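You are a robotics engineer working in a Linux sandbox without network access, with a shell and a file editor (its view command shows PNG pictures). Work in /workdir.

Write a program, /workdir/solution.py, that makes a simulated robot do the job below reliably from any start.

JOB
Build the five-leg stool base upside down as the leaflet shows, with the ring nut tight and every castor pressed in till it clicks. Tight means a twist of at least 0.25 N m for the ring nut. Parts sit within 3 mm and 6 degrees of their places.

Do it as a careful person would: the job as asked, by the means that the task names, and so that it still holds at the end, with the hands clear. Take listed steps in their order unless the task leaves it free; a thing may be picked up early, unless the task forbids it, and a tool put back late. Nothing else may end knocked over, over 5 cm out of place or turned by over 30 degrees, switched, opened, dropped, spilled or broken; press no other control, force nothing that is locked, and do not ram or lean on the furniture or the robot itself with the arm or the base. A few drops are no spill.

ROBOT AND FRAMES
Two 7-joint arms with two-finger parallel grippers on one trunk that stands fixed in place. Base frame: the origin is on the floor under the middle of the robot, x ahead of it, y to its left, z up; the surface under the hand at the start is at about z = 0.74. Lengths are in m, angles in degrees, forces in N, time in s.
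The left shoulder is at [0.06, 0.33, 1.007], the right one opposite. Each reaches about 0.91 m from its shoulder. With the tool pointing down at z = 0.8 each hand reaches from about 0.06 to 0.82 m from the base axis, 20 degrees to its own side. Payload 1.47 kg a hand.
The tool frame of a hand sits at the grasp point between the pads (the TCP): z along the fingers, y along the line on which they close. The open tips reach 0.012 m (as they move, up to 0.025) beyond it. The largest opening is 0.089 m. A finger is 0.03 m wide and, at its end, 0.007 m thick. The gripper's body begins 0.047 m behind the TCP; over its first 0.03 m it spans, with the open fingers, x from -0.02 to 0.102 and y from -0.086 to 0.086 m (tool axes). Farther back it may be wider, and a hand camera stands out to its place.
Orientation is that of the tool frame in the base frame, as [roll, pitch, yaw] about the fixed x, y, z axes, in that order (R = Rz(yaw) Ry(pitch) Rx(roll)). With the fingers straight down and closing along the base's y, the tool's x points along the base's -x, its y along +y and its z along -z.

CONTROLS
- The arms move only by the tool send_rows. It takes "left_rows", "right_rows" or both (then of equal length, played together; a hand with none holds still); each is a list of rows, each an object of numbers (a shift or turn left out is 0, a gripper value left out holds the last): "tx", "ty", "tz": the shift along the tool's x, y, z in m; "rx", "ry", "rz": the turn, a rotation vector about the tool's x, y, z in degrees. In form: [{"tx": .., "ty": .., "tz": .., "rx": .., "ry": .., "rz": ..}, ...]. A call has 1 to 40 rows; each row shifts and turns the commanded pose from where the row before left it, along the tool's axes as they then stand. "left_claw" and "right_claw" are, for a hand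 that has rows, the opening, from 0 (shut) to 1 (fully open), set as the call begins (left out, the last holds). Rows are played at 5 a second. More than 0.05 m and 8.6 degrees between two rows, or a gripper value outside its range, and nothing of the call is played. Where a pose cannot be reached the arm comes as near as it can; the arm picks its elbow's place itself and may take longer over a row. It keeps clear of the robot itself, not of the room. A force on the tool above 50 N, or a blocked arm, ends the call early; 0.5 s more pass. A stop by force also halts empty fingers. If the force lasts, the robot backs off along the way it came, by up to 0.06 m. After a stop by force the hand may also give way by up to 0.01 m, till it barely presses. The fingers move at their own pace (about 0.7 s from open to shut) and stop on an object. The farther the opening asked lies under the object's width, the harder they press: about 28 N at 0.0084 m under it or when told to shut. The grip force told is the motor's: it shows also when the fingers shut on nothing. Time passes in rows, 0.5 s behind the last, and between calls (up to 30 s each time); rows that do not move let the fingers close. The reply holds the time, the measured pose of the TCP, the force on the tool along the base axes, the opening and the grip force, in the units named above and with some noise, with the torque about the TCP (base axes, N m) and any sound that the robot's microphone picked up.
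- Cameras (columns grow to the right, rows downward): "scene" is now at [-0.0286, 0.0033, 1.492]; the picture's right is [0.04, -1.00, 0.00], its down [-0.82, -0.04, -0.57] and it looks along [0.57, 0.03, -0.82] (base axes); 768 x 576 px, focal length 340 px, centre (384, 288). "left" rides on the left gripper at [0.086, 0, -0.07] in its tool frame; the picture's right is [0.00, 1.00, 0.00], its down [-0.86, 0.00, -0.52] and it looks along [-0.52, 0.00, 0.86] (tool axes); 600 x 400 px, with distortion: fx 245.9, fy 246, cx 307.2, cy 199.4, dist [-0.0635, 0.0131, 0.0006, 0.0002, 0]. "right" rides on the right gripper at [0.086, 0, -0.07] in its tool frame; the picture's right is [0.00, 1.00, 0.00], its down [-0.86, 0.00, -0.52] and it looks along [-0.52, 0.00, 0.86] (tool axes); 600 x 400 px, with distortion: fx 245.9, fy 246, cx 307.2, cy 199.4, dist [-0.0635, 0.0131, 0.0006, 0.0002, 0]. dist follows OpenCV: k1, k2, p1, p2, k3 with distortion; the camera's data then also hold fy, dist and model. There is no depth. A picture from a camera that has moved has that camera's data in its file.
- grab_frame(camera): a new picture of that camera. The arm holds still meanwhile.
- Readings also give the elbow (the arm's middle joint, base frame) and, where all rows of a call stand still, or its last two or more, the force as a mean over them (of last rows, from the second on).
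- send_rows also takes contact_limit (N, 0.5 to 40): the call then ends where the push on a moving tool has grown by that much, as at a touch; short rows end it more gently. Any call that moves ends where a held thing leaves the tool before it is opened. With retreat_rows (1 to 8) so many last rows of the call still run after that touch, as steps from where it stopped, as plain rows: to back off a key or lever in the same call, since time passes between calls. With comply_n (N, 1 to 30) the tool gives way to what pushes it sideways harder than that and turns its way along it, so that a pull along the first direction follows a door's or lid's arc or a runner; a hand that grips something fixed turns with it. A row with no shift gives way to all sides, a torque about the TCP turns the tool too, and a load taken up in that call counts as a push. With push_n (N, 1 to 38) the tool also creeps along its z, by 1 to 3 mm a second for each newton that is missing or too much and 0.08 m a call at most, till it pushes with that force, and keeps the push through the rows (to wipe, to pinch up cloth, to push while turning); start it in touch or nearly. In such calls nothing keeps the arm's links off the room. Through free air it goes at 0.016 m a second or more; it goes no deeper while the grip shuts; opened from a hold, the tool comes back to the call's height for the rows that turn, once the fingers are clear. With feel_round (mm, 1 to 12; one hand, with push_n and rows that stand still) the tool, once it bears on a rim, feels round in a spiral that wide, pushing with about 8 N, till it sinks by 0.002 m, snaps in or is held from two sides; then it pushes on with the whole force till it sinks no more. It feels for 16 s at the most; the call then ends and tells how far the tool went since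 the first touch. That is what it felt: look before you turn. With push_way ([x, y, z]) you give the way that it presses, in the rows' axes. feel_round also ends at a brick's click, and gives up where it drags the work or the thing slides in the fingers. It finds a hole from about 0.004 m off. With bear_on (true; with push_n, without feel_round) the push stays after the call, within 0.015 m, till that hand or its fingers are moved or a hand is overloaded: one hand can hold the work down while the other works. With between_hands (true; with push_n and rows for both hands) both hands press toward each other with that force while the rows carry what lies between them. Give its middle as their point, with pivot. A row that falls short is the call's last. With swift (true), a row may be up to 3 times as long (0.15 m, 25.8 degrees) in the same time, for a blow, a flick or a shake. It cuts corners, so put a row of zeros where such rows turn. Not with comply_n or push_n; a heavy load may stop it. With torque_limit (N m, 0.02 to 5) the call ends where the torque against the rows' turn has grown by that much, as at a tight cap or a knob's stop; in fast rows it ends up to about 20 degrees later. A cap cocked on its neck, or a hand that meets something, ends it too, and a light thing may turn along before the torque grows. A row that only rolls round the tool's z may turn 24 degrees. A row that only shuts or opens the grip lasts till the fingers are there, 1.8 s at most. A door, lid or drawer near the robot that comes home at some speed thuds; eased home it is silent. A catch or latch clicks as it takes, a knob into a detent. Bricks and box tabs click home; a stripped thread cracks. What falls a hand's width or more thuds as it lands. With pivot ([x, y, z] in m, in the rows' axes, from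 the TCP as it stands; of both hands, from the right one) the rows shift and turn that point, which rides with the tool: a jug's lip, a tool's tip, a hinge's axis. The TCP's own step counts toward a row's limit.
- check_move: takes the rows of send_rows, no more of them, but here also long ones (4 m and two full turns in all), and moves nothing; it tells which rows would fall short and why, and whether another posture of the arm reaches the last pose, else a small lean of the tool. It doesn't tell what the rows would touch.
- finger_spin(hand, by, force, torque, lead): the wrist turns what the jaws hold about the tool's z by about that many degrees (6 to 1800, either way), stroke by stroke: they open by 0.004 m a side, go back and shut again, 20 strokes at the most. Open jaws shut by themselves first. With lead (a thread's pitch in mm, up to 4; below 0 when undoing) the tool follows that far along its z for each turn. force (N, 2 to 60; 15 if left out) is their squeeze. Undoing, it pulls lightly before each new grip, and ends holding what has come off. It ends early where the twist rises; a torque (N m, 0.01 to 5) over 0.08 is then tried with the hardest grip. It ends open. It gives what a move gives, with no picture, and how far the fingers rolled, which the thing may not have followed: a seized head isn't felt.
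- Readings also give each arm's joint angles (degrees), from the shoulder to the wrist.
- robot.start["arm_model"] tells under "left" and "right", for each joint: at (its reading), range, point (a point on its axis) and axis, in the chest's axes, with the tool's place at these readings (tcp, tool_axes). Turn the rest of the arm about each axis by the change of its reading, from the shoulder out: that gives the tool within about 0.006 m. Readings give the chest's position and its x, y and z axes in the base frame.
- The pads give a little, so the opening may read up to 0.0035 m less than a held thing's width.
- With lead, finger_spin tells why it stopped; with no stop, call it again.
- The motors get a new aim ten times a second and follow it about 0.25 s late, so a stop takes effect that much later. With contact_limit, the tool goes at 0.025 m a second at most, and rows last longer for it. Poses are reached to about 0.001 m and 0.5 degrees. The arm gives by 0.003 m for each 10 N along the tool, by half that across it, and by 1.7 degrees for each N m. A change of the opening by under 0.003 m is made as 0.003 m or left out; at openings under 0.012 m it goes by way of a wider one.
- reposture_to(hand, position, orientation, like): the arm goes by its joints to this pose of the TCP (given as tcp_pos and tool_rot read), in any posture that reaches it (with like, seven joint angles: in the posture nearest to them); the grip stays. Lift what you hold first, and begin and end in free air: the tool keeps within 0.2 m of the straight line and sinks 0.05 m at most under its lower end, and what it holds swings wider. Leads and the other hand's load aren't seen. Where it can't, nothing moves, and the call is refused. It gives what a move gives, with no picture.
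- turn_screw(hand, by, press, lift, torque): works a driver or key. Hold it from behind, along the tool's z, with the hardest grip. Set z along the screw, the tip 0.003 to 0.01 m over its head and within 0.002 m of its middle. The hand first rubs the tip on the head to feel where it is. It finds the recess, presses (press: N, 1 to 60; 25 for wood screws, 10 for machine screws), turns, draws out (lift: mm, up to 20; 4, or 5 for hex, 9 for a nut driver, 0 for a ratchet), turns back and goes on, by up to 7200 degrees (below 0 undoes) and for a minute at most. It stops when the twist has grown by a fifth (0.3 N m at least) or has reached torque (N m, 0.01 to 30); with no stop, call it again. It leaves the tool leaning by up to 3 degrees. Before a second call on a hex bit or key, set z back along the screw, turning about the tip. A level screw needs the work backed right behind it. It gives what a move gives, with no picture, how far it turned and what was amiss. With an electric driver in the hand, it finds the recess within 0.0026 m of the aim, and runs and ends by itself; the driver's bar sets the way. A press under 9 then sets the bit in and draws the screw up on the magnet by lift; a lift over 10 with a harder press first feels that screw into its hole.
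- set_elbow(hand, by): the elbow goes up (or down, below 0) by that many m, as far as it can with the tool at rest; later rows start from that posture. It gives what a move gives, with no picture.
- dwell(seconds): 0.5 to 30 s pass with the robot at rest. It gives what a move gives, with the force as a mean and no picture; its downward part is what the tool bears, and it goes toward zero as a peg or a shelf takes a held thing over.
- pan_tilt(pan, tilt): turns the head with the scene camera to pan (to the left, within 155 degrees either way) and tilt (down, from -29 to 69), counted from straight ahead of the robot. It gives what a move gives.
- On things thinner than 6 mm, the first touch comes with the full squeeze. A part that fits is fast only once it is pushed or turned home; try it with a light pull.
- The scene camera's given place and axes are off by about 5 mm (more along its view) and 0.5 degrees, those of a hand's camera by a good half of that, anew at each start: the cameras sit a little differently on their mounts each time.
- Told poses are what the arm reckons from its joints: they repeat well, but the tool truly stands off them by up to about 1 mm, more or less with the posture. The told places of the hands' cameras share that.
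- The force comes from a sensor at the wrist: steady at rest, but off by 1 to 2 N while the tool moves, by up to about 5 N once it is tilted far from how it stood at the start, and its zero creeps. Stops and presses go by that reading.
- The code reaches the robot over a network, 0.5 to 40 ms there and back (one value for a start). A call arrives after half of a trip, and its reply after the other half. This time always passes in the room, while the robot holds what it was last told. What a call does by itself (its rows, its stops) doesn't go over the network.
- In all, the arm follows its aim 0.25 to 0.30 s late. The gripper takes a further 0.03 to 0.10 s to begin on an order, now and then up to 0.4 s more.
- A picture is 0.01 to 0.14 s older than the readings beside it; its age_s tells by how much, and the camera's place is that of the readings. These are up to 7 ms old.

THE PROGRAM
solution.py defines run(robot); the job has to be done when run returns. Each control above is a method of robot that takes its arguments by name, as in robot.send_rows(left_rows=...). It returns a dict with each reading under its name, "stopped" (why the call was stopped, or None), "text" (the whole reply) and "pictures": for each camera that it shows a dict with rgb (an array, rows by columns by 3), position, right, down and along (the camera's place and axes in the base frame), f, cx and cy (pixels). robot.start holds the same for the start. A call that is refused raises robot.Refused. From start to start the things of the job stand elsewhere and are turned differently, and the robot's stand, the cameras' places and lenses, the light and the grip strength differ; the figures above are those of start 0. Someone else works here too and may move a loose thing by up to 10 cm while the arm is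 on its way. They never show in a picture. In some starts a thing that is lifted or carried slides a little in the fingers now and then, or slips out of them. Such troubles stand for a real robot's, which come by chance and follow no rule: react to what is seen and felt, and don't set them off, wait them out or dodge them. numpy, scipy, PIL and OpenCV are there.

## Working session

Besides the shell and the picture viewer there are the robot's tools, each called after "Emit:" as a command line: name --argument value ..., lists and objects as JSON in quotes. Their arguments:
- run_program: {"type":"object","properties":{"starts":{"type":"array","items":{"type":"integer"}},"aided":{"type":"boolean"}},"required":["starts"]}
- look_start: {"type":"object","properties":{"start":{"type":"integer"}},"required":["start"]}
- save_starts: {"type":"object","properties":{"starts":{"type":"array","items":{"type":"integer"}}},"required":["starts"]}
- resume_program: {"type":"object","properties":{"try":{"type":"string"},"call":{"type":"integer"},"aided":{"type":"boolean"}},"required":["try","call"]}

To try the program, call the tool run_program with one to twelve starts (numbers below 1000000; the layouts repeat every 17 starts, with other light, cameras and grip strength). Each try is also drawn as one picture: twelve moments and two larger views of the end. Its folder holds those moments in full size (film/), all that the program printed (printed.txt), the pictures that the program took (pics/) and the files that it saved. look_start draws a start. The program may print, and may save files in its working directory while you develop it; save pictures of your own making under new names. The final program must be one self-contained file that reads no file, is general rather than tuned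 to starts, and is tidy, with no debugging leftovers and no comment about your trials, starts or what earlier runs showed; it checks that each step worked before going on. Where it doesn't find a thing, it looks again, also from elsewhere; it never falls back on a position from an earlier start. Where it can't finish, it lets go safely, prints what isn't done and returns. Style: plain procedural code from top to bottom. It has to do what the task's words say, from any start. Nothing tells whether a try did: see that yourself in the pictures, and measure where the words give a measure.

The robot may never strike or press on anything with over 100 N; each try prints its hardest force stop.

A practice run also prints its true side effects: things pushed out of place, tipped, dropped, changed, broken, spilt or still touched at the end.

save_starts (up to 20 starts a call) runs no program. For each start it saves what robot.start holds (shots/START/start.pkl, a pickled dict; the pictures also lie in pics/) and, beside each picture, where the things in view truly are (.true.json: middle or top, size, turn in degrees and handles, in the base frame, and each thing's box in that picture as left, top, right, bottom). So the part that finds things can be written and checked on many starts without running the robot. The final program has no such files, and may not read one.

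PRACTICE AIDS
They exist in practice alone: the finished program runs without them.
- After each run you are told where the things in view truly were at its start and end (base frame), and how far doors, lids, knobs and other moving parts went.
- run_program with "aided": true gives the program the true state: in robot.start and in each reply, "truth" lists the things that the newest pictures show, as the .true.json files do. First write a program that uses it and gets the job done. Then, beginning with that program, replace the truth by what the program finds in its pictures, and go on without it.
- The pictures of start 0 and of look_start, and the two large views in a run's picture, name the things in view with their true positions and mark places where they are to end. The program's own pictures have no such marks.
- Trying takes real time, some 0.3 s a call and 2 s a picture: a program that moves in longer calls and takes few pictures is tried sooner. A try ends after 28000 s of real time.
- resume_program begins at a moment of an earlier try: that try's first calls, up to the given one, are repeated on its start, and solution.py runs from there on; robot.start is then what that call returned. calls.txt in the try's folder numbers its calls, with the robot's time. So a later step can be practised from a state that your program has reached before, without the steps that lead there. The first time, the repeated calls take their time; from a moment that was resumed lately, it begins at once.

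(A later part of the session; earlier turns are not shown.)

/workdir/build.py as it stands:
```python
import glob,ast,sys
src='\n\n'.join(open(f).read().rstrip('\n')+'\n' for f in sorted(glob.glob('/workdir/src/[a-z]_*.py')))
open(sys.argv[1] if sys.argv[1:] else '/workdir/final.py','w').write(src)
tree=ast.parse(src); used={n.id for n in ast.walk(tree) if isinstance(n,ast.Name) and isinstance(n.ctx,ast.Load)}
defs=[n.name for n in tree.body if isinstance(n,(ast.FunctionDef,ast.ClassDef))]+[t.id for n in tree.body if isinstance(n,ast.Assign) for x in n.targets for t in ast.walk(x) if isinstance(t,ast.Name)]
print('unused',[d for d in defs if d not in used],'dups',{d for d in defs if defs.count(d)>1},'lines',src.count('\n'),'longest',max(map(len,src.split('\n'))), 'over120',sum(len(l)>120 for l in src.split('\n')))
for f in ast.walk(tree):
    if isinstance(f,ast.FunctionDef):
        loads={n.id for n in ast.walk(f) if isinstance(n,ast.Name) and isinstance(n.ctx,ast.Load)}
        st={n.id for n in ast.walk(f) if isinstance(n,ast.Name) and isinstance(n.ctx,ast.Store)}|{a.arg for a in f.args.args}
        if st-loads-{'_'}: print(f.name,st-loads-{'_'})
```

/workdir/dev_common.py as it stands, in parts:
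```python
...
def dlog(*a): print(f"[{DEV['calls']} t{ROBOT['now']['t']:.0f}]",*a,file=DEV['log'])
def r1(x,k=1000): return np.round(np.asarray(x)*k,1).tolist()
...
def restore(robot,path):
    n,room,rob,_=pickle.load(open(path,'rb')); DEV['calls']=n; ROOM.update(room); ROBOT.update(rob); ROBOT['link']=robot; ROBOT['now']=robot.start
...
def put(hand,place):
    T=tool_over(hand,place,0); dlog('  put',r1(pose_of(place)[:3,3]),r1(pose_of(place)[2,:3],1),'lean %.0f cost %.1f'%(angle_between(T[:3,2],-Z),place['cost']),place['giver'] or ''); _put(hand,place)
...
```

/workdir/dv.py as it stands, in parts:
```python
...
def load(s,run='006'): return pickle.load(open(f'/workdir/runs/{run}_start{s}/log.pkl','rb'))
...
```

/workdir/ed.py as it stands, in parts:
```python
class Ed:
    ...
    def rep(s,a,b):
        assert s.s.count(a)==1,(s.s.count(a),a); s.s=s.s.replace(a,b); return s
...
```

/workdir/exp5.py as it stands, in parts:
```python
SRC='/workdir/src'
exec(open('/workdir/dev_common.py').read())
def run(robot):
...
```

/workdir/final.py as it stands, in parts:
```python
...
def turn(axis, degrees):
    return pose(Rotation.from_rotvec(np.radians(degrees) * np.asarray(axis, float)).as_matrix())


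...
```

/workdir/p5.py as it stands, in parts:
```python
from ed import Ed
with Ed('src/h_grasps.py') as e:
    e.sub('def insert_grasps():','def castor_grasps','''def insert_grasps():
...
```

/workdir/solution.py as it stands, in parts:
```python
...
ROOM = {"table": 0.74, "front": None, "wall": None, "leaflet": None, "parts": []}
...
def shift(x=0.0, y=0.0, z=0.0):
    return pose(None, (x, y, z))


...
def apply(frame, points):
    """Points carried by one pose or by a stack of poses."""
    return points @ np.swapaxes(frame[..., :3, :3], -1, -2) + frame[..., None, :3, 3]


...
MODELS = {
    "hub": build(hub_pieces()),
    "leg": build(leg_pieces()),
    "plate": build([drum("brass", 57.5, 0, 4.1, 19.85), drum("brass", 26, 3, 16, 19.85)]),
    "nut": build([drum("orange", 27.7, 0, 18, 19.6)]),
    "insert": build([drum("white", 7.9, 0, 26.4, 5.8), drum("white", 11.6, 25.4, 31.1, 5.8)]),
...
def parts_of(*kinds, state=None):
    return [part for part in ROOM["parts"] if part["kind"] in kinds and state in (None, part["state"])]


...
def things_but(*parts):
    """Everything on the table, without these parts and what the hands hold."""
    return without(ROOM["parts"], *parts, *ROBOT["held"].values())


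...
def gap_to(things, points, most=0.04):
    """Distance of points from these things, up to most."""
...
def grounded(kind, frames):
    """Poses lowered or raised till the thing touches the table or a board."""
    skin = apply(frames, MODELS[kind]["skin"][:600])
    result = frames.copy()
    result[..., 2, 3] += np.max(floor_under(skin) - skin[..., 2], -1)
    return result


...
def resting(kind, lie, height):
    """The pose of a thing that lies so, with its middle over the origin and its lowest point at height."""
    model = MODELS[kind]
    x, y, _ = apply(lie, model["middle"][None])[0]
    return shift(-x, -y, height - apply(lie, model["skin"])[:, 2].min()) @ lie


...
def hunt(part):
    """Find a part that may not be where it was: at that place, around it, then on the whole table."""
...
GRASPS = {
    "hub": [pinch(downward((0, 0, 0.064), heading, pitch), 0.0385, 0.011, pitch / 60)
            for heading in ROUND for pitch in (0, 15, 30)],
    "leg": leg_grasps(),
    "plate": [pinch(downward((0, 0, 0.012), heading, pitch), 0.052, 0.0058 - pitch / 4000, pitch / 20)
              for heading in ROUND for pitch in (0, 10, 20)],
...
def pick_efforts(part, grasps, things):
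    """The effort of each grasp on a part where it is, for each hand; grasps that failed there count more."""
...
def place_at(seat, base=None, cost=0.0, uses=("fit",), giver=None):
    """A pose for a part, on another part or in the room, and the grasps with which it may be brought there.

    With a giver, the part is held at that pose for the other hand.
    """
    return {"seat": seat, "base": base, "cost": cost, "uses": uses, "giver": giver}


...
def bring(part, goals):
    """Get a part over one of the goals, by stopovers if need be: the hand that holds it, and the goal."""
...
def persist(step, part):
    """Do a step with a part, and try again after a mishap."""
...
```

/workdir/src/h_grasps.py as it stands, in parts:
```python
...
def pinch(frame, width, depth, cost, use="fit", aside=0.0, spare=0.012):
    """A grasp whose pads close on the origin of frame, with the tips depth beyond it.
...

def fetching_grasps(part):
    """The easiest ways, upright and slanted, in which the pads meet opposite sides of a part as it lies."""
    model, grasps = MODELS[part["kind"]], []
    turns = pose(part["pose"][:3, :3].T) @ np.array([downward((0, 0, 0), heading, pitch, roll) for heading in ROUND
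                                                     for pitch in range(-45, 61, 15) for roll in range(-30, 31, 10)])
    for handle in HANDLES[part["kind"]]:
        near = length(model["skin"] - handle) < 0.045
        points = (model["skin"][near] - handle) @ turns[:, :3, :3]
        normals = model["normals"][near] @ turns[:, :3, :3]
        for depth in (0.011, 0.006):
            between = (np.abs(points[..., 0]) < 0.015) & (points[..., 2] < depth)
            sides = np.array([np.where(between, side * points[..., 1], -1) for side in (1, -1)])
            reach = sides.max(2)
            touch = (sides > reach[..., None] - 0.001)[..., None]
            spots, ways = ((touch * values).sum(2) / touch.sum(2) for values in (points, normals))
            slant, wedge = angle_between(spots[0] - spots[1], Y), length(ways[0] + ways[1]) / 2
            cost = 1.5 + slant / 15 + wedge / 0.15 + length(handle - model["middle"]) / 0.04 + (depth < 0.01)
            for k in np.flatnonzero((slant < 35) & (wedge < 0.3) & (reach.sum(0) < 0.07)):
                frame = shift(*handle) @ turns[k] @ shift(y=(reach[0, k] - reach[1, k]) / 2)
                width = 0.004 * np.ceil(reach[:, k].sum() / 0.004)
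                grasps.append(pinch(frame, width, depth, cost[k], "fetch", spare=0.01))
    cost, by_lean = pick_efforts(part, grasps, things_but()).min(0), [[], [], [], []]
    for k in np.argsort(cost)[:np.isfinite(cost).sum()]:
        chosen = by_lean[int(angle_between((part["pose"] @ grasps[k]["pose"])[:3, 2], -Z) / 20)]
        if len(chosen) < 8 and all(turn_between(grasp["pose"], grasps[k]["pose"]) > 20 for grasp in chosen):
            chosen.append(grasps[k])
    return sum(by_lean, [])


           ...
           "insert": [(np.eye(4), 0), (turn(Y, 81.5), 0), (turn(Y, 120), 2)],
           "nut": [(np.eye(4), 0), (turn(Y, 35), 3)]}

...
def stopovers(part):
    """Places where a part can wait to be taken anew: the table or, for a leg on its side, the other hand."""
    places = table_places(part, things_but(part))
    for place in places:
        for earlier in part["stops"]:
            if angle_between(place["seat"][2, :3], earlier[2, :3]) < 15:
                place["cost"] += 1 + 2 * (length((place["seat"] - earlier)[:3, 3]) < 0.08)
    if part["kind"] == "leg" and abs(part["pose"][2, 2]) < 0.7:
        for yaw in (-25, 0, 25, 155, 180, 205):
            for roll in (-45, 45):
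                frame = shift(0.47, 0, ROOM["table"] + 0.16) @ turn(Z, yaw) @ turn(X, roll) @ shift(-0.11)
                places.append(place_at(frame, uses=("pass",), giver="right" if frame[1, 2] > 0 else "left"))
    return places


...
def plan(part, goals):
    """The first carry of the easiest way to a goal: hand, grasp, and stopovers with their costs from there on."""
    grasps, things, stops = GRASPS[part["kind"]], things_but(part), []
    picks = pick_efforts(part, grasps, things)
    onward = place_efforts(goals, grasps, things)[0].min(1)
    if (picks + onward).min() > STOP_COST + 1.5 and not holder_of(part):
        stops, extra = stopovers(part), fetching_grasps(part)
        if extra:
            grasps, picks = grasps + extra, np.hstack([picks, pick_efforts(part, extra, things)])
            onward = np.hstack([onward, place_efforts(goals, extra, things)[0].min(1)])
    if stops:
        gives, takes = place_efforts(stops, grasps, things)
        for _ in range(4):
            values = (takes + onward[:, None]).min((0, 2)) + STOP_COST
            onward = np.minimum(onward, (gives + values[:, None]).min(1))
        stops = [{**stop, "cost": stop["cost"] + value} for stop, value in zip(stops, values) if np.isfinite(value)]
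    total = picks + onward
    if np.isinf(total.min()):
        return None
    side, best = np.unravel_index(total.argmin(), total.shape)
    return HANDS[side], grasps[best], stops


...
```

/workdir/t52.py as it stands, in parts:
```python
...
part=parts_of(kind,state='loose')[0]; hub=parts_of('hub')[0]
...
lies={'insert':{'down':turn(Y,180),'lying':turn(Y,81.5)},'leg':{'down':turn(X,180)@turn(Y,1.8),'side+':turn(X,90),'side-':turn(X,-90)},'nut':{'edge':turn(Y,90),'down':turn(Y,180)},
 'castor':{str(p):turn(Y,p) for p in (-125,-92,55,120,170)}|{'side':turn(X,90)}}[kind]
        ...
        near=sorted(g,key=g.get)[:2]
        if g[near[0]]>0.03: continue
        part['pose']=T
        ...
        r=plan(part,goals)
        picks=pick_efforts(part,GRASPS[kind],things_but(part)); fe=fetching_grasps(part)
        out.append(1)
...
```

```bash
cd /workdir && python - <<'EOF'
from ed import Ed
with Ed('src/h_grasps.py') as e:
    e.rep('''def fetching_grasps(part):
    """The easiest ways, upright and slanted, in which the pads meet opposite sides of a part as it lies."""''',
'''def fetching_grasps(part, aside):
    """The easiest ways, upright and slanted, in which the pads, set aside so far, meet opposite sides of a part."""''')
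    e.rep('between = (np.abs(points[..., 0]) < 0.015) & (points[..., 2] < depth)','between = (np.abs(points[..., 0] - aside) < 0.015) & (points[..., 2] < depth)')
    e.rep('grasps.append(pinch(frame, width, depth, cost[k], "fetch", spare=0.01))','grasps.append(pinch(frame, width, depth, cost[k], "fetch", aside, spare=0.01))')
    e.rep('''        stops, extra = stopovers(part), fetching_grasps(part)
''','''        stops = stopovers(part)
        extra = fetching_grasps(part, 0) or fetching_grasps(part, -0.011) + fetching_grasps(part, 0.011)
''')
EOF
sed -i 's/fe=fetching_grasps(part)/fe=fetching_grasps(part,0)/; s/if g\[near\[0\]\]>0.03: continue/g={k:v for k,v in g.items() if not (k[:4] in("tray","boar") and T[2,3]>.755 and gap_to([p for p in parts_of(*BOARDS)],body[body[:,2]>.759]).min()>0.004)}; near=sorted(g,key=g.get)[:2]\n        if g[near[0]]>0.004: continue/' t52.py
export OMP_NUM_THREADS=1; (python t52.py 'runs/028_start186/ck_*fit_insert.pkl' insert 12 1 lying > /tmp/a.txt 2>&1 &) ; time python t52.py 'runs/028_start184/ck_*fit_insert.pkl' insert 12 2 lying > /tmp/b.txt 2>&1; sleep 20; cat /tmp/a.txt /tmp/b.txt
```

```text
hub [0.515 0.09  0.74 ] [[0.72, 0.2], [0.47, 0.32], [0.41, -0.12], [0.69, -0.07], [0.28, 0.12]]
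lying [0.45, 0.31] [('leg6', 3), ('insert10', 10)] z 0.747 rhub 0.211 fetch picks 0 fetch 2
lying [0.6, -0.15] [('tray1', 1), ('leg8', 79)] z 0.747 rhub 0.262 fetch picks 0 fetch 0
lying [0.63, -0.34] [('tray1', -1), ('castor18', 16)] z 0.759 rhub 0.429 fetch picks 0 fetch 0
lying [0.63, -0.34] [('tray1', -1), ('castor18', 18)] z 0.759 rhub 0.456 fetch picks 0 fetch 0
lying [0.46, -0.35] [('tray1', -1), ('castor14', 11)] z 0.759 rhub 0.424 fetch picks 0 fetch 0
lying [0.35, -0.33] [('tray1', -1), ('castor15', 29)] z 0.759 rhub 0.467 carry picks 8 fetch 3
lying [0.46, 0.16] [('leg6', 1), ('hub0', 11)] z 0.747 rhub 0.078 carry picks 2 fetch 6
lying [0.42, -0.31] [('tray1', -1), ('castor14', 58)] z 0.759 rhub 0.41 fetch picks 0 fetch 5
lying [0.47, -0.08] [('leg7', 1), ('tray1', 65)] z 0.747 rhub 0.182 carry picks 7 fetch 6
lying [0.46, -0.32] [('tray1', -1), ('castor14', 39)] z 0.759 rhub 0.428 carry picks 9 fetch 7
lying [0.47, -0.21] [('tray1', -1), ('leg7', 75)] z 0.759 rhub 0.31 carry picks 4 fetch 8
lying [0.61, -0.3] [('tray1', -3), ('castor18', 51)] z 0.759 rhub 0.392 fetch picks 0 fetch 8
hub [0.568 0.1   0.74 ] [[0.64, -0.12], [0.38, -0.04], [0.38, 0.24], [0.8, 0.1], [0.64, 0.32]]
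lying [0.47, -0.31] [('tray1', -1), ('castor15', 80)] z 0.759 rhub 0.438 carry picks 10 fetch 8
lying [0.66, -0.15] [('leg5', 1), ('tray1', 1)] z 0.747 rhub 0.251 fetch picks 0 fetch 0
lying [0.72, 0.35] [('board2', 3), ('leg9', 54)] z 0.747 rhub 0.286 fetch picks 0 fetch 0
lying [0.47, -0.01] [('leg6', 3), ('hub0', 82)] z 0.747 rhub 0.145 fetch picks 0 fetch 0
lying [0.7, -0.3] [('tray1', -2), ('castor16', 55)] z 0.759 rhub 0.435 fetch picks 0 fetch 8
lying [0.67, 0.31] [('leg9', 1), ('insert11', 8)] z 0.747 rhub 0.224 carry picks 1 fetch 6
lying [0.64, -0.01] [('leg5', 2), ('hub0', 60)] z 0.747 rhub 0.152 NONE picks 0 fetch 0
lying [0.51, 0.32] [('board2', 3), ('leg9', 94)] z 0.747 rhub 0.247 carry picks 6 fetch 8
lying [0.71, -0.31] [('tray1', -2), ('castor16', 47)] z 0.759 rhub 0.433 fetch picks 0 fetch 8
lying [0.55, 0.19] [('hub0', 4), ('leg9', 12)] z 0.747 rhub 0.067 fetch picks 0 fetch 0
lying [0.77, 0.36] [('board2', 3), ('hub0', 100)] z 0.747 rhub 0.312 fetch picks 0 fetch 2
lying [0.79, -0.29] [('tray1', -1), ('castor16', 88)] z 0.759 rhub 0.467 carry picks 4 fetch 8
real	2m26.317s
user	2m24.665s
sys	0m0.176s
```

```bash
cd /workdir && cp -r src /tmp/src_before_leg && python - <<'EOF'
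from ed import Ed
with Ed('src/h_grasps.py') as e:
    e.rep('''           "nut": [(np.eye(4), 0), (turn(Y, 35), 3)]}''','''           "leg": [(np.eye(4), 0), (turn(X, 130), 5), (turn(X, -130), 5)],
           "nut": [(np.eye(4), 0), (turn(Y, 35), 3)]}''')
    e.rep('''abs(part["pose"][2, 2]) < 0.7:''','''part["pose"][2, 2] < 0.7:''')
EOF
export OMP_NUM_THREADS=1; (python t51.py 'runs/028_start186/ck_0153fit_leg.pkl' leg 5 1 down > /tmp/a.txt 2>&1 &) ; time python t51.py 'runs/028_start186/ck_0153fit_leg.pkl' leg 3 2 side+ side- > /tmp/b.txt 2>&1; sleep 5; cat /tmp/a.txt /tmp/b.txt
```

```text
leg down [0.37, 0.22]:fetch [0.63, 0.28]:fetch [0.64, 0.47]:fetch [0.65, 0.23]:fetch [0.57, 0.51]:fetch
leg side+ [0.36, 0.06]:pass [0.57, 0.47]:pass [0.39, 0.1]:pass
leg side- [0.68, 0.02]:fetch [0.6, 0.49]:pass [0.69, 0.14]:fetch
real	0m57.747s
user	0m56.435s
sys	0m0.684s
```

```bash
cd /workdir && ls runs/021_start66/ck_* | tail -8; python - <<'EOF'
import pickle, numpy as np
n,room,rob,now=pickle.load(open('runs/021_start66/ck_0524fit_insert.pkl','rb'))
print(n, room.keys(), rob.keys())
for p in room['parts']: print(p['kind'],p['state'],p['pose'][:3,3].round(3),p['pose'][2,:3].round(1),sorted(p.keys()))
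import glob
n,room,rob,now=pickle.load(open(sorted(glob.glob('runs/028_start186/ck_*'))[-1],'rb'))
print(n, room.keys(), rob.keys()); print(sorted(room['parts'][-1].keys()))
EOF
sed -n 520,526p runs/021_start66/calls.txt
```

```text
runs/021_start66/ck_0467fit_insert.pkl
runs/021_start66/ck_0493fit_insert.pkl
runs/021_start66/ck_0524fit_insert.pkl
runs/021_start66/ck_0586fit_insert.pkl
runs/021_start66/ck_0605fit_insert.pkl
runs/021_start66/ck_0627fit_insert.pkl
runs/021_start66/ck_0689fit_insert.pkl
runs/021_start66/ck_0708fit_insert.pkl
524 dict_keys(['table', 'front', 'wall', 'leaflet', 'parts']) dict_keys(['arm', 'mount', 'rest', 'held', 'heard'])
hub loose [0.607 0.04  0.74 ] [-0. -0.  1.] ['base', 'firm', 'grasp', 'gripped', 'in_hand', 'kind', 'pose', 'proof', 'riders', 'share', 'shunned', 'state', 'stops', 'tint']
tray loose [ 0.634 -0.34   0.74 ] [-0. -0.  1.] ['base', 'firm', 'kind', 'pose', 'proof', 'riders', 'share', 'shunned', 'state', 'stops', 'tint']
board loose [0.618 0.428 0.74 ] [ 0. -0.  1.] ['base', 'firm', 'kind', 'pose', 'proof', 'riders', 'share', 'shunned', 'state', 'stops', 'tint']
plate built [0.607 0.04  0.786] [0. 0. 1.] ['base', 'firm', 'grasp', 'gripped', 'in_hand', 'kind', 'pose', 'proof', 'riders', 'seat', 'share', 'shunned', 'state', 'stops', 'tint']
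nut built [0.607 0.04  0.803] [-0. -0.  1.] ['base', 'firm', 'grasp', 'gripped', 'in_hand', 'kind', 'pose', 'proof', 'riders', 'seat', 'share', 'shunned', 'state', 'stops', 'tint']
leg built [0.593 0.008 0.74 ] [-0. -0.  1.] ['base', 'firm', 'grasp', 'gripped', 'in_hand', 'kind', 'pose', 'proof', 'riders', 'seat', 'share', 'shunned', 'state', 'stops', 'tint']
leg built [0.638 0.057 0.74 ] [-0.  0.  1.] ['base', 'firm', 'grasp', 'gripped', 'in_hand', 'kind', 'pose', 'proof', 'riders', 'seat', 'share', 'shunned', 'state', 'stops', 'tint']
leg built [0.6   0.074 0.74 ] [0. 0. 1.] ['base', 'firm', 'grasp', 'gripped', 'in_hand', 'kind', 'pose', 'proof', 'riders', 'seat', 'share', 'shunned', 'state', 'stops', 'tint']
leg built [0.572 0.044 0.74 ] [ 0. -0.  1.] ['base', 'firm', 'grasp', 'gripped', 'in_hand', 'kind', 'pose', 'proof', 'riders', 'seat', 'share', 'shunned', 'state', 'stops', 'tint']
leg built [0.633 0.016 0.74 ] [-0. -0.  1.] ['base', 'firm', 'grasp', 'gripped', 'in_hand', 'kind', 'pose', 'proof', 'riders', 'seat', 'share', 'shunned', 'state', 'stops', 'tint']
insert built [0.814 0.157 0.755] [-0. -0.  1.] ['base', 'firm', 'grasp', 'gripped', 'in_hand', 'kind', 'pose', 'proof', 'riders', 'seat', 'share', 'shunned', 'state', 'stops', 'tint']
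insert built [ 0.782 -0.12   0.755] [-0. -0.  1.] ['base', 'firm', 'grasp', 'gripped', 'in_hand', 'kind', 'pose', 'proof', 'riders', 'seat', 'share', 'shunned', 'state', 'stops', 'tint']
insert loose [ 0.818 -0.216  0.75 ] [0.1 0.  1. ] ['base', 'firm', 'kind', 'pose', 'proof', 'riders', 'share', 'shunned', 'state', 'stops', 'tint']
insert loose [ 0.517 -0.272  0.783] [-0.  0. -1.] ['base', 'firm', 'kind', 'pose', 'proof', 'riders', 'share', 'shunned', 'state', 'stops', 'tint']
insert built [0.56  0.273 0.755] [ 0. -0.  1.] ['base', 'firm', 'grasp', 'gripped', 'in_hand', 'kind', 'pose', 'proof', 'riders', 'seat', 'share', 'shunned', 'state', 'stops', 'tint']
castor loose [ 0.622 -0.427  0.753] [0. 0. 1.] ['base', 'firm', 'kind', 'pose', 'proof', 'riders', 'share', 'shunned', 'state', 'stops', 'tint']
castor loose [ 0.54  -0.427  0.752] [-0.  0.  1.] ['base', 'firm', 'kind', 'pose', 'proof', 'riders', 'share', 'shunned', 'state', 'stops', 'tint']
castor loose [ 0.455 -0.429  0.752] [-0.  0.  1.] ['base', 'firm', 'kind', 'pose', 'proof', 'riders', 'share', 'shunned', 'state', 'stops', 'tint']
castor loose [ 0.708 -0.427  0.752] [-0. -0.  1.] ['base', 'firm', 'kind', 'pose', 'proof', 'riders', 'share', 'shunned', 'state', 'stops', 'tint']
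castor loose [ 0.852 -0.494  0.765] [-0.4  0.9  0.2] ['base', 'firm', 'kind', 'pose', 'proof', 'riders', 'share', 'shunned', 'state', 'stops', 'tint']
799 dict_keys(['table', 'front', 'wall', 'leaflet', 'parts']) dict_keys(['arm', 'mount', 'rest', 'held', 'heard'])
['base', 'doubted', 'firm', 'grasp', 'gripped', 'in_hand', 'kind', 'mishaps', 'opening', 'pose', 'proof', 'riders', 'seat', 'share', 'shunned', 'state', 'stops', 'tint']
520 834.8 s send_rows
521 834.9 s grab_frame
522 838.0 s reposture_to
523 838.8 s send_rows
524 838.8 s grab_frame
525 849.8 s send_rows
526 851.2 s send_rows
```

```bash
cd /workdir && cp solution.py solution_028.py && cat > exp6.py <<'EOF'
SRC='/workdir/src'
exec(open('/workdir/dev_common.py').read())
def run(robot):
  try:
    restore(robot, '/workdir/runs/021_start66/ck_0524fit_insert.pkl')
    for p in ROOM['parts']: p.update(doubted=False, mishaps=0)
    up, down = parts_of('insert', state='loose')
    hunt(down)
    persist(fit_insert, down)
    print('upside-down one done')
    # lay the other one tight against a leg
    best=None
    for leg in parts_of('leg'):
        for side in (1,-1):
            T = grounded('insert', leg['pose'] @ shift(0.12, side*0.0295) @ resting('insert', turn(Y,81.5), 0))
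            ghost={**up,'pose':T,'shunned':[]}
            before=up['pose']; up['pose']=T
            extra=fetching_grasps(up,-0.011)+fetching_grasps(up,0.011)
            c=pick_efforts(up,extra,things_but()).min() if extra else np.inf
            c+= 5*(T[1,3]>0.05)
            up['pose']=before
            if best is None or c<best[0]: best=(c,T,extra)
    c,T,extra=best; dlog('tight',c,r1(T[:3,3]),len(extra),r1(gap_to(parts_of('leg'),apply(T,MODELS['insert']['skin'])).min()))
    keep=GRASPS['insert']; GRASPS['insert']=keep+[{**g,'use':'carry'} for g in extra]
    put(*bring(up,[place_at(T,uses=('fit','carry','fetch'))]))
    GRASPS['insert']=keep; up['stops']=[]
    persist(fit_insert, up)
    print('tight one done')
  except Exception: dlog(traceback.format_exc()); print(traceback.format_exc()[-600:])
EOF
cp exp6.py solution.py
```

```text
(no output)
```

Emit:
resume_program --try "021_start66" --call 523

```text
start 66: the program ran to its end; ended at 1227 s after 229 calls; force stops 0; side effects: none; picture: runs/032_start66/film.png
truly, at the start (base frame, m): slotted hub middle [0.607, 0.085, 0.777], turned -157.0 degrees; locking plate middle [0.725, -0.272, 0.768], turned -90.0 degrees; base leg middle [0.461, 0.482, 0.775], turned 76.0 degrees; socket insert middle [0.467, -0.358, 0.767], turned -90.0 degrees; base leg middle [0.534, 0.431, 0.775], turned 89.0 degrees; socket insert middle [0.551, -0.358, 0.767], turned -90.0 degrees; base leg middle [0.618, 0.431, 0.775], turned 89.0 degrees; socket insert middle [0.507, -0.364, 0.767], turned -35.0 degrees; base leg middle [0.702, 0.43, 0.775], turned 89.0 degrees; socket insert middle [0.672, -0.373, 0.767], turned -41.0 degrees; base leg middle [0.786, 0.429, 0.775], turned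 89.0 degrees; socket insert middle [0.814, -0.22, 0.767], turned -50.0 degrees; ring nut middle [0.64, -0.166, 0.749], turned 15.0 degrees; grey castor middle [0.471, -0.428, 0.796], turned 0.0 degrees; grey castor middle [0.555, -0.428, 0.796], turned 0.0 degrees; grey castor middle [0.639, -0.428, 0.796], turned 0.0 degrees
truly, at the end (base frame, m): slotted hub middle [0.607, 0.041, 0.777], turned 84.0 degrees; locking plate middle [0.608, 0.042, 0.794], turned -21.0 degrees; base leg middle [0.579, 0.18, 0.763], turned 101.0 degrees; socket insert middle [0.782, -0.116, 0.771], turned -147.0 degrees; base leg middle [0.731, 0.112, 0.763], turned 29.0 degrees; socket insert middle [0.561, 0.271, 0.771], turned 86.0 degrees; base leg middle [0.549, -0.088, 0.763], turned -114.0 degrees; socket insert middle [0.374, 0.067, 0.771], turned 167.0 degrees; base leg middle [0.466, 0.057, 0.763], turned 173.0 degrees; socket insert middle [0.812, 0.157, 0.771], turned -135.0 degrees; base leg middle [0.713, -0.054, 0.763], turned -42.0 degrees; socket insert middle [0.512, -0.173, 0.771], turned 65.0 degrees; ring nut middle [0.607, 0.041, 0.811], turned 113.0 degrees; grey castor middle [0.472, -0.428, 0.796], turned 0.0 degrees; grey castor middle [0.556, -0.428, 0.796], turned 0.0 degrees; grey castor middle [0.64, -0.428, 0.796], turned 0.0 degrees
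upside-down one done
tight one done
```

```bash
cd /workdir && cp solution_028.py solution.py; cut -c1-170 runs/032_start66/dev.txt | grep -v "held\|POSTURE" | head -150
```

```text
[524 t839] HUNT insert real 982 cpu 2
[533 t850]     fit insert 3 0.54 [-0.0, -0.0, -1.0] 
[533 t850]     found insert 0.54 [0.1, -0.5, 0.4, -2.1, -0.7, -0.0] None
[533 t850] FIT_INSERT insert real 995 cpu 2
[533 t850]   grip right insert [517.0, -272.8, 783.2] [-0.0, -0.0, -1.0] carry cost 1.5 lean 29 w 16
[537 t868]     see insert True [0.56] [0.2, 0.2, -0.1, 1.5, 1.2, 0.0]
[539 t872]        right {'contact_limit': 5} F [0.1, -0.6, 0.0] w 27.4 z 794.9 Tz -0.03 
[540 t873]     gripped True w 15.9
[543 t880]   put [457.7, -275.1, 775.9] [-0.9, 0.0, -0.5] lean 30 cost 34.4 
[547 t884]        right {'contact_limit': 3} F [-0.2, -1.0, 0.6] w 15.9 z 791.9 Tz -0.06 stopped in row 10 (right hand): the force on the tool changed by as much as was a
[549 t887] HUNT insert real 1048 cpu 16
[559 t902]     fit insert 3 0.23 [-0.6, 0.0, -0.8] 
[559 t902]     found insert 0.6 [6.4, -10.1, -16.4, 35.9, 20.9, 1.0] False
[559 t902]   grip right insert [464.1, -285.2, 759.5] [-1.0, -0.0, 0.2] carry cost 1.5 lean 43 w 23
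[563 t918]     see insert True [0.63] [0.5, -1.3, -0.5, -1.8, -1.0, -0.3]
[565 t921]        right {'contact_limit': 5} F [-0.1, -0.4, -0.2] w 34.8 z 781.7 Tz 0.03 
[566 t923]     gripped True w 23.7
[569 t930]   put [449.0, -260.0, 752.0] [0.0, 0.0, 1.0] lean 35 cost 4.0 
[573 t934]        right {'contact_limit': 3} F [-0.1, -0.9, 0.3] w 23.7 z 793.2 Tz -0.05 stopped in row 10 (right hand): the force on the tool changed by as much as was a
[577 t938]     see insert True [0.68] [-0.6, -0.1, 0.0, 0.0, 0.0, -0.0]
[577 t938]   grip right insert [448.4, -260.1, 752.0] [0.0, -0.0, 1.0] fit cost 0.0 lean 0 w 23
[581 t942]     see insert True [0.59] [1.2, 0.1, 0.0, 0.0, 0.0, -0.0]
[583 t946]        right {'contact_limit': 5} F [-0.1, -0.7, 0.2] w 34.4 z 797.7 Tz -0.02 
[584 t947]     gripped True w 23.3
[587 t954]   line_up leg [371.4, 67.3, 765.4] lean 0 cost 0.0
[589 t954]     see leg True [0.57] [2.0, 0.3, 0.0, 0.0, -0.0, 0.0]
[592 t956]     see leg True [0.53] [0.4, 0.8, 0.0, 0.0, -0.0, 0.2]
[595 t958]     see leg True [0.54] [0.2, 0.4, 0.0, 0.0, -0.0, 0.2]
[598 t960]     see leg True [0.54] [0.3, 1.0, 0.0, 0.0, -0.0, 0.2]
[599 t961]     offset [0.5, -0.3, 23.1]
[600 t963]        right {'contact_limit': 5, 'comply_n': 2} F [-0.1, -0.5, 0.0] w 23.3 z 808.7 Tz -0.01 
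[600 t963]     lowered [0.2, -0.6, -0.5]
[604 t967]     height insert 1.3 [0.6, 0.61, 0.58] 0.65
[604 t967] tight 4.242855360928933 [577.9, -95.0, 746.9] 2 2.5
[604 t967]   grip right insert [817.6, -216.1, 749.7] [0.1, 0.0, 1.0] carry cost 1.5 lean 39 w 23
[609 t1002]     see insert True [0.67] [-1.6, -3.4, 1.2, -2.6, 2.9, -0.1]
[611 t1006]        right {'contact_limit': 5} F [-0.4, -0.7, 0.0] w 34.0 z 790.2 Tz 0.0 
[612 t1007]     gripped True w 23.7
[616 t1014]   put [639.1, -122.8, 746.9] [-1.0, 0.0, 0.1] lean 46 cost 9.1 
[620 t1019]        right {'contact_limit': 3} F [-0.3, -1.3, 0.4] w 23.3 z 768.8 Tz -0.11 stopped in row 11 (right hand): the force on the tool changed by as much as was 
[622 t1022] HUNT insert real 1236 cpu 63
[632 t1036]     fit insert 3 0.51 [-1.0, -0.0, 0.1] 
[632 t1036]     found insert 0.51 [2.6, 3.1, 1.6, 1.7, 1.4, 2.7] None
[632 t1036]   grip right insert [641.7, -119.6, 748.5] [-1.0, -0.0, 0.1] carry cost 3.4 lean 2 w 32
[636 t1041]     see insert True [0.54] [0.2, 0.9, 0.1, 2.7, 1.2, -3.7]
[636 t1041]     gripped False w 41.4
[636 t1041]   grip right insert [641.9, -118.7, 748.5] [-1.0, -0.0, 0.1] carry cost 1.5 lean 7 w 23
[640 t1053]     see insert True [0.57] [-0.8, 0.3, -2.7, -5.0, -2.5, 4.2]
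[642 t1057]        right {'contact_limit': 5} F [-0.3, -0.9, 0.0] w 35.5 z 770.0 Tz -0.03 
[643 t1058]     gripped True w 23.7
[646 t1066]   put [466.2, -269.9, 758.9] [-1.0, 0.0, 0.1] lean 1 cost 10.1 
[650 t1071]        right {'contact_limit': 3} F [-0.3, -1.0, 0.2] w 23.7 z 781.5 Tz -0.01 stopped in row 10 (right hand): the force on the tool changed by as much as was 
[652 t1073] HUNT insert real 1305 cpu 72
[662 t1088]     fit insert 3 0.59 [-1.0, 0.0, 0.2] 
[662 t1088]     found insert 0.59 [-1.0, 1.3, 0.6, 1.2, 2.5, -1.2] None
[662 t1088]   grip right insert [465.2, -268.6, 759.5] [-1.0, 0.0, 0.2] carry cost 3.4 lean 3 w 32
[666 t1092]     see insert True [0.73] [-0.1, 0.3, 1.8, -0.5, -0.4, -0.9]
[668 t1096]        right {'contact_limit': 5} F [0.2, -0.7, 0.1] w 42.2 z 779.9 Tz -0.03 
[669 t1097]     gripped True w 30.7
[672 t1102]   put [577.9, -95.0, 746.9] [-1.0, -0.0, 0.1] lean 0 cost 0.0 
[676 t1107]        right {'contact_limit': 3} F [0.2, -0.8, 0.0] w 30.7 z 768.0 Tz -0.02 stopped in row 9 (right hand): the force on the tool changed by as much as was as
[678 t1110] HUNT insert real 1347 cpu 73
[688 t1124]     see leg True [0.55] [0.0, 3.6, 0.0, -0.0, 0.0, 0.5]
[688 t1124]     fit insert 3 0.48 [-1.0, 0.0, 0.1] 
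[688 t1124]     found insert 0.48 [0.8, 2.6, 2.2, 3.5, -2.3, -4.0] None
[688 t1124] FIT_INSERT insert real 1364 cpu 74
[688 t1124]   grip right insert [578.7, -92.4, 749.1] [-1.0, 0.0, 0.1] fetch cost 4.7 lean 0 w 36
[692 t1138]     see insert True [0.67] [0.9, -0.7, 0.7, -0.7, 0.2, -1.9]
[694 t1142]        right {'contact_limit': 5} F [0.2, -0.6, -0.2] w 45.5 z 768.9 Tz -0.03 
[695 t1143]     gripped True w 33.7
[698 t1148]   put [639.1, -122.8, 746.9] [-1.0, 0.0, 0.1] lean 4 cost 12.4 
[702 t1153]        right {'contact_limit': 3} F [-0.1, -0.9, 1.1] w 31.1 z 769.0 Tz -0.02 stopped in row 10 (right hand): the force on the tool changed by as much as was 
[704 t1156] HUNT insert real 1412 cpu 83
[714 t1167]     fit insert 3 0.55 [-1.0, -0.0, 0.1] 
[714 t1167]     found insert 0.55 [-3.1, -1.7, 1.8, 0.7, 2.0, 9.1] None
[714 t1167]   grip right insert [636.0, -124.4, 748.8] [-1.0, -0.0, 0.1] carry cost 1.5 lean 23 w 23
[718 t1181]     see insert True [0.58] [-0.5, 0.9, -1.8, -2.1, -1.6, 0.9]
[720 t1185]        right {'contact_limit': 5} F [0.1, -1.0, -0.1] w 35.5 z 772.9 Tz -0.05 
[721 t1186]     gripped True w 23.3
[725 t1194]   put [449.0, -260.0, 752.0] [0.0, 0.0, 1.0] lean 60 cost 4.0 
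[729 t1198]        right {'contact_limit': 3} F [0.5, -0.7, 0.1] w 23.3 z 786.7 Tz -0.02 stopped in row 9 (right hand): the force on the tool changed by as much as was as
[733 t1202]     see insert True [0.57] [-0.1, -0.6, 0.0, -0.0, 0.0, -0.0]
[733 t1202]   grip right insert [448.9, -260.6, 752.0] [0.0, -0.0, 1.0] fit cost 0.0 lean 0 w 23
[737 t1208]     see insert True [0.59] [-0.1, 0.6, 0.0, -0.0, 0.0, -0.0]
[739 t1212]        right {'contact_limit': 5} F [0.1, -0.8, 0.3] w 34.0 z 798.4 Tz -0.01 
[740 t1213]     gripped True w 22.9
[743 t1219]   line_up leg [510.1, -172.8, 765.3] lean 0 cost 0.0
[745 t1220]     see leg True [0.59] [0.7, 1.1, 0.0, -0.0, -0.0, 0.2]
[748 t1222]     see leg True [0.52] [-1.0, 0.8, 0.0, 0.0, -0.0, 0.3]
[748 t1222]     offset [-0.4, -0.4, 22.9]
[749 t1224]        right {'contact_limit': 5, 'comply_n': 2} F [0.2, -0.8, -0.1] w 22.9 z 810.5 Tz -0.01 
[749 t1224]     lowered [0.4, -0.7, 0.6]
[753 t1227]     height insert 2.1 [0.57, 0.56, 0.55] 0.68
```

```bash
cd /workdir && export OMP_NUM_THREADS=1; (timeout 500 python mock.py 9 3 > /tmp/a.txt 2>&1 &) ; time timeout 500 python mock.py 2 4 > /tmp/b.txt 2>&1; sleep 15; cut -c1-220 /tmp/a.txt | tail -12; cut -c1-220 /tmp/b.txt | tail -12
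```

```text
  fit_castor Rfit[ .44 -.43]c1.7 l27 ->leg[.65 .22]l30 c.0 AROUND2 ->leg[.65 .22]l30 c.0 cpu 19
  fit_castor Rfit[ .27 -.42]c.8 l3 ->leg[.37 .28]l0 c.0 cpu 20
  fit_castor AROUND4 Rfit[ .53 -.47]c1.2 l8 ->leg[.24 .03]l0 c.0 cpu 2
  fit_castor AROUND4 Rfetch[ .64 -.51]c2.6 l15 ->table[ .58 -.08]l15 c11.5 AROUND4 Rcarry[ .58 -.08]c1.0 l45 ->leg[ .43 -.17]l45 c4.4 Rfit[ .43 -.17]c.2 l15 swivel 0 cpu 23
  total cpu 94 rows 275 swings 93 rad 155
===== 3
  fit_insert Rfit[ .58 -.36]c.0 l0 ->table[ .58 -.1 ]l0 c4.5 Lfit[ .58 -.1 ]c.2 l15 ->leg[.77 .19]l15 c.0 cpu 18
  fit_insert Rfit[ .73 -.37]c.0 l0 ->table[.4 .02]l0 c4.0 Lfit[.4 .02]c.0 l0 ->leg[.53 .33]l0 c.0 cpu 19
  fit_castor Rfit[ .65 -.43]c.2 l12 ->table[ .58 -.15]l34 c5.1 AROUND4 Lfit[ .58 -.15]c.2 l34 ->leg[.77 .19]l15 c.0 cpu 23
  fit_castor Rfit[ .57 -.43]c.2 l12 ->table[ .58 -.15]l34 c5.1 AROUND4 Lfit[ .58 -.15]c.2 l34 ->leg[.53 .33]l15 c.0 cpu 25
  fit_castor AROUND3 Rfetch[ .79 -.38]c2.1 l15 ->table[ .56 -.16]l16 c11.6 AROUND4 Lcarry[ .56 -.16]c1.0 l45 ->leg[.32 .14]l45 c4.4 Lfit[.32 .14]c.2 l15 swivel 0 cpu 31
  fit_castor AROUND2 Rfetch[ .5 -.55]c3.2 l18 ->table[ .55 -.05]l25 c1.3 AROUND4 Rfit[ .55 -.05]c.5 l61 ->leg[ .44 -.12]l30 c.0 cpu 33
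  fit_castor AROUND4 Rcarry[ .67 -.42]c1.0 l2 ->table[ .61 -.07]l15 c11.5 AROUND4 Lcarry[ .61 -.07]c1.0 l45 ->leg[.23 .08]l45 c4.4 Rfit[.23 .08]c.2 l15 swivel 0 cpu 25
  fit_castor AROUND4 Rcarry[ .33 -.37]c1.0 l47 ->table[ .47 -.27]l26 c5.0 AROUND4 Rfit[ .47 -.27]c.2 l34 ->leg[ .42 -.12]l15 c.0 cpu 20
  total cpu 123 rows 329 swings 130 rad 204
===== 4
   !! rows out of reach left [ 0.401 -0.127  0.822]
  fit_insert Lcarry[ .69 -.16]c1.5 l43 ->table[ .37 -.08]l35 c4.0 Rfit[ .37 -.08]c.0 l0 ->leg[.26 .01]l0 c.0 cpu 13
  fit_castor Rfit[ .38 -.43]c.2 l12 ->table[ .59 -.15]l34 c5.1 AROUND4 Lfit[ .59 -.15]c.2 l34 ->leg[.65 .24]l15 c.0 cpu 26
  fit_castor Rfit[ .29 -.44]c1.0 l18 ->leg[ .71 -.03]l15 c6.1 Lfit[ .71 -.03]c.5 l30 swivel 60 cpu 26
  fit_castor AROUND4 Rfit[ .47 -.47]c1.2 l10 ->leg[.37 .26]l0 c.0 cpu 3
  fit_castor AROUND4 Rcarry[ .75 -.44]c1.0 l44 ->leg[ .48 -.18]l45 c4.4 Rfit[ .48 -.18]c.2 l15 swivel 0 cpu 18
  fit_castor AROUND4 Rfetch[ .63 -.47]c3.9 l41 ->table[ .61 -.06]l52 c7.0 AROUND4 Rfit[ .61 -.06]c.2 l15 ->leg[.26 .01]l15 c.0 cpu 15
  total cpu 122 rows 296 swings 113 rad 183
real	4m9.302s
user	4m4.584s
sys	0m2.084s
```

```bash
cd /workdir && sleep 20; grep -n "!!\|FAIL\|=====\|total\|Trace" /tmp/a.txt /tmp/b.txt | cut -c1-200; grep "fit_leg" /tmp/a.txt | cut -c1-200; grep -n "!!" m1.txt m2.txt | head; grep -n -B3 -A8 "rows out of reach" mock.py
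```

```text
/tmp/a.txt:1:===== 9
/tmp/a.txt:7:  total cpu 94 rows 275 swings 93 rad 155
/tmp/a.txt:8:===== 3
/tmp/a.txt:15:  total cpu 167 rows 319 swings 109 rad 185
/tmp/b.txt:1:===== 2
/tmp/b.txt:9:  total cpu 123 rows 329 swings 130 rad 204
/tmp/b.txt:10:===== 4
/tmp/b.txt:11:   !! rows out of reach left [ 0.401 -0.127  0.822]
/tmp/b.txt:18:  total cpu 122 rows 296 swings 113 rad 183
  fit_leg Lpass[.59 .35]c1.0 l2 ->left[ .37 -.05]l45 c5.6 Rfit[ .37 -.05]c.0 l45 ->hub[.5 .04]l0 c.0 cpu 10
m1.txt:20:   !! rows out of reach left [ 0.401 -0.127  0.822]
13-        for r in a[h+'_rows']:
14-            if r:
15-                T=T@nudge([r.get(k,0) for k in('tx','ty','tz')]+[np.radians(r.get(k,0)) for k in('rx','ry','rz')]); q,ok=settle_joints(h,T[None],q)
16:                if not ok[0]: print('   !! rows out of reach',h,T[:3,3].round(3)); break
17-        s.put(h,T,q[0]); s.now.update(text='heard: snap' if getattr(s,'pressing',0) else '',stopped=None)
18-        if h+'_claw' in a: s.now[h+'_gripper_width']=a[h+'_claw']*FULL_OPENING or s.expect
19-        return s.now
20-ROBOT['mount']={c:np.eye(4) for c in HANDS}
21-def look(c): return {'camera':c,'told':tool(c)@CAMERA_ON_TOOL,'hands':{h:(tool(h),opening(h),joints(h)) for h in HANDS},'load':[{'kind':p['kind'],'pose':tool(h)@p['in_hand']} for h,p in ROBOT['held'].items() if h==c]}
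22-_la=look_around
23-def look_around(*a): v=_la(*a); say('AROUND%d'%len(v),True); return v
24-see=lambda p,v:True
```

```bash
cd /workdir && cp -r src src_033 && python build.py && cp final.py solution.py && python -m pyflakes solution.py 2>/dev/null; python -c "import ast;ast.parse(open('solution.py').read());print('ok')"; wc -l solution.py; awk 'length>120' solution.py | wc -l; grep -n "open(\|pickle\|/workdir" solution.py; diff solution_028.py solution.py
```

```text
unused ['run'] dups set() lines 2446 longest 120 over120 0
ok
2446 solution.py
0
1381a1382
>     """By the flange or, for an insert that stands on its flange, by the other end."""
1384,1385c1385,1388
<     return grasps + [pinch(downward((0, 0, 0.0283), heading, pitch), 0.0232, 0.005, 1.5, "carry", aside)
<                      for heading in ROUND[::2] for pitch in (-50, -35, 45, 60, 80) for aside in (-0.007, 0.007)]
---
>     grasps += [pinch(downward((0, 0, 0.0283), heading, pitch), 0.0232, 0.005, 1.5, "carry", aside)
>                for heading in ROUND[::2] for pitch in (-50, -35, 45, 60, 80) for aside in (-0.007, 0.007)]
>     return grasps + [pinch(downward((0, 0, 0.005), heading, pitch), 0.0158, 0.007, 1.5, "carry")
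>                      for heading in ROUND[::2] for pitch in (-150, -120, 120, 150, 165)]
1462,1463c1465,1466
< def fetching_grasps(part):
<     """The easiest ways, upright and slanted, in which the pads meet opposite sides of a part as it lies."""
---
> def fetching_grasps(part, aside):
>     """The easiest ways, upright and slanted, in which the pads, set aside so far, meet opposite sides of a part."""
1472c1475
<             between = (np.abs(points[..., 0]) < 0.015) & (points[..., 2] < depth)
---
>             between = (np.abs(points[..., 0] - aside) < 0.015) & (points[..., 2] < depth)
1482c1485
<                 grasps.append(pinch(frame, width, depth, cost[k], "fetch", spare=0.01))
---
>                 grasps.append(pinch(frame, width, depth, cost[k], "fetch", aside, spare=0.01))
1503a1507
>            "leg": [(np.eye(4), 0), (turn(X, 130), 5), (turn(X, -130), 5)],
1552c1556
<     if part["kind"] == "leg" and abs(part["pose"][2, 2]) < 0.7:
---
>     if part["kind"] == "leg" and part["pose"][2, 2] < 0.7:
1578c1582,1583
<         stops, extra = stopovers(part), fetching_grasps(part)
---
>         stops = stopovers(part)
>         extra = fetching_grasps(part, 0) or fetching_grasps(part, -0.011) + fetching_grasps(part, 0.011)
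```

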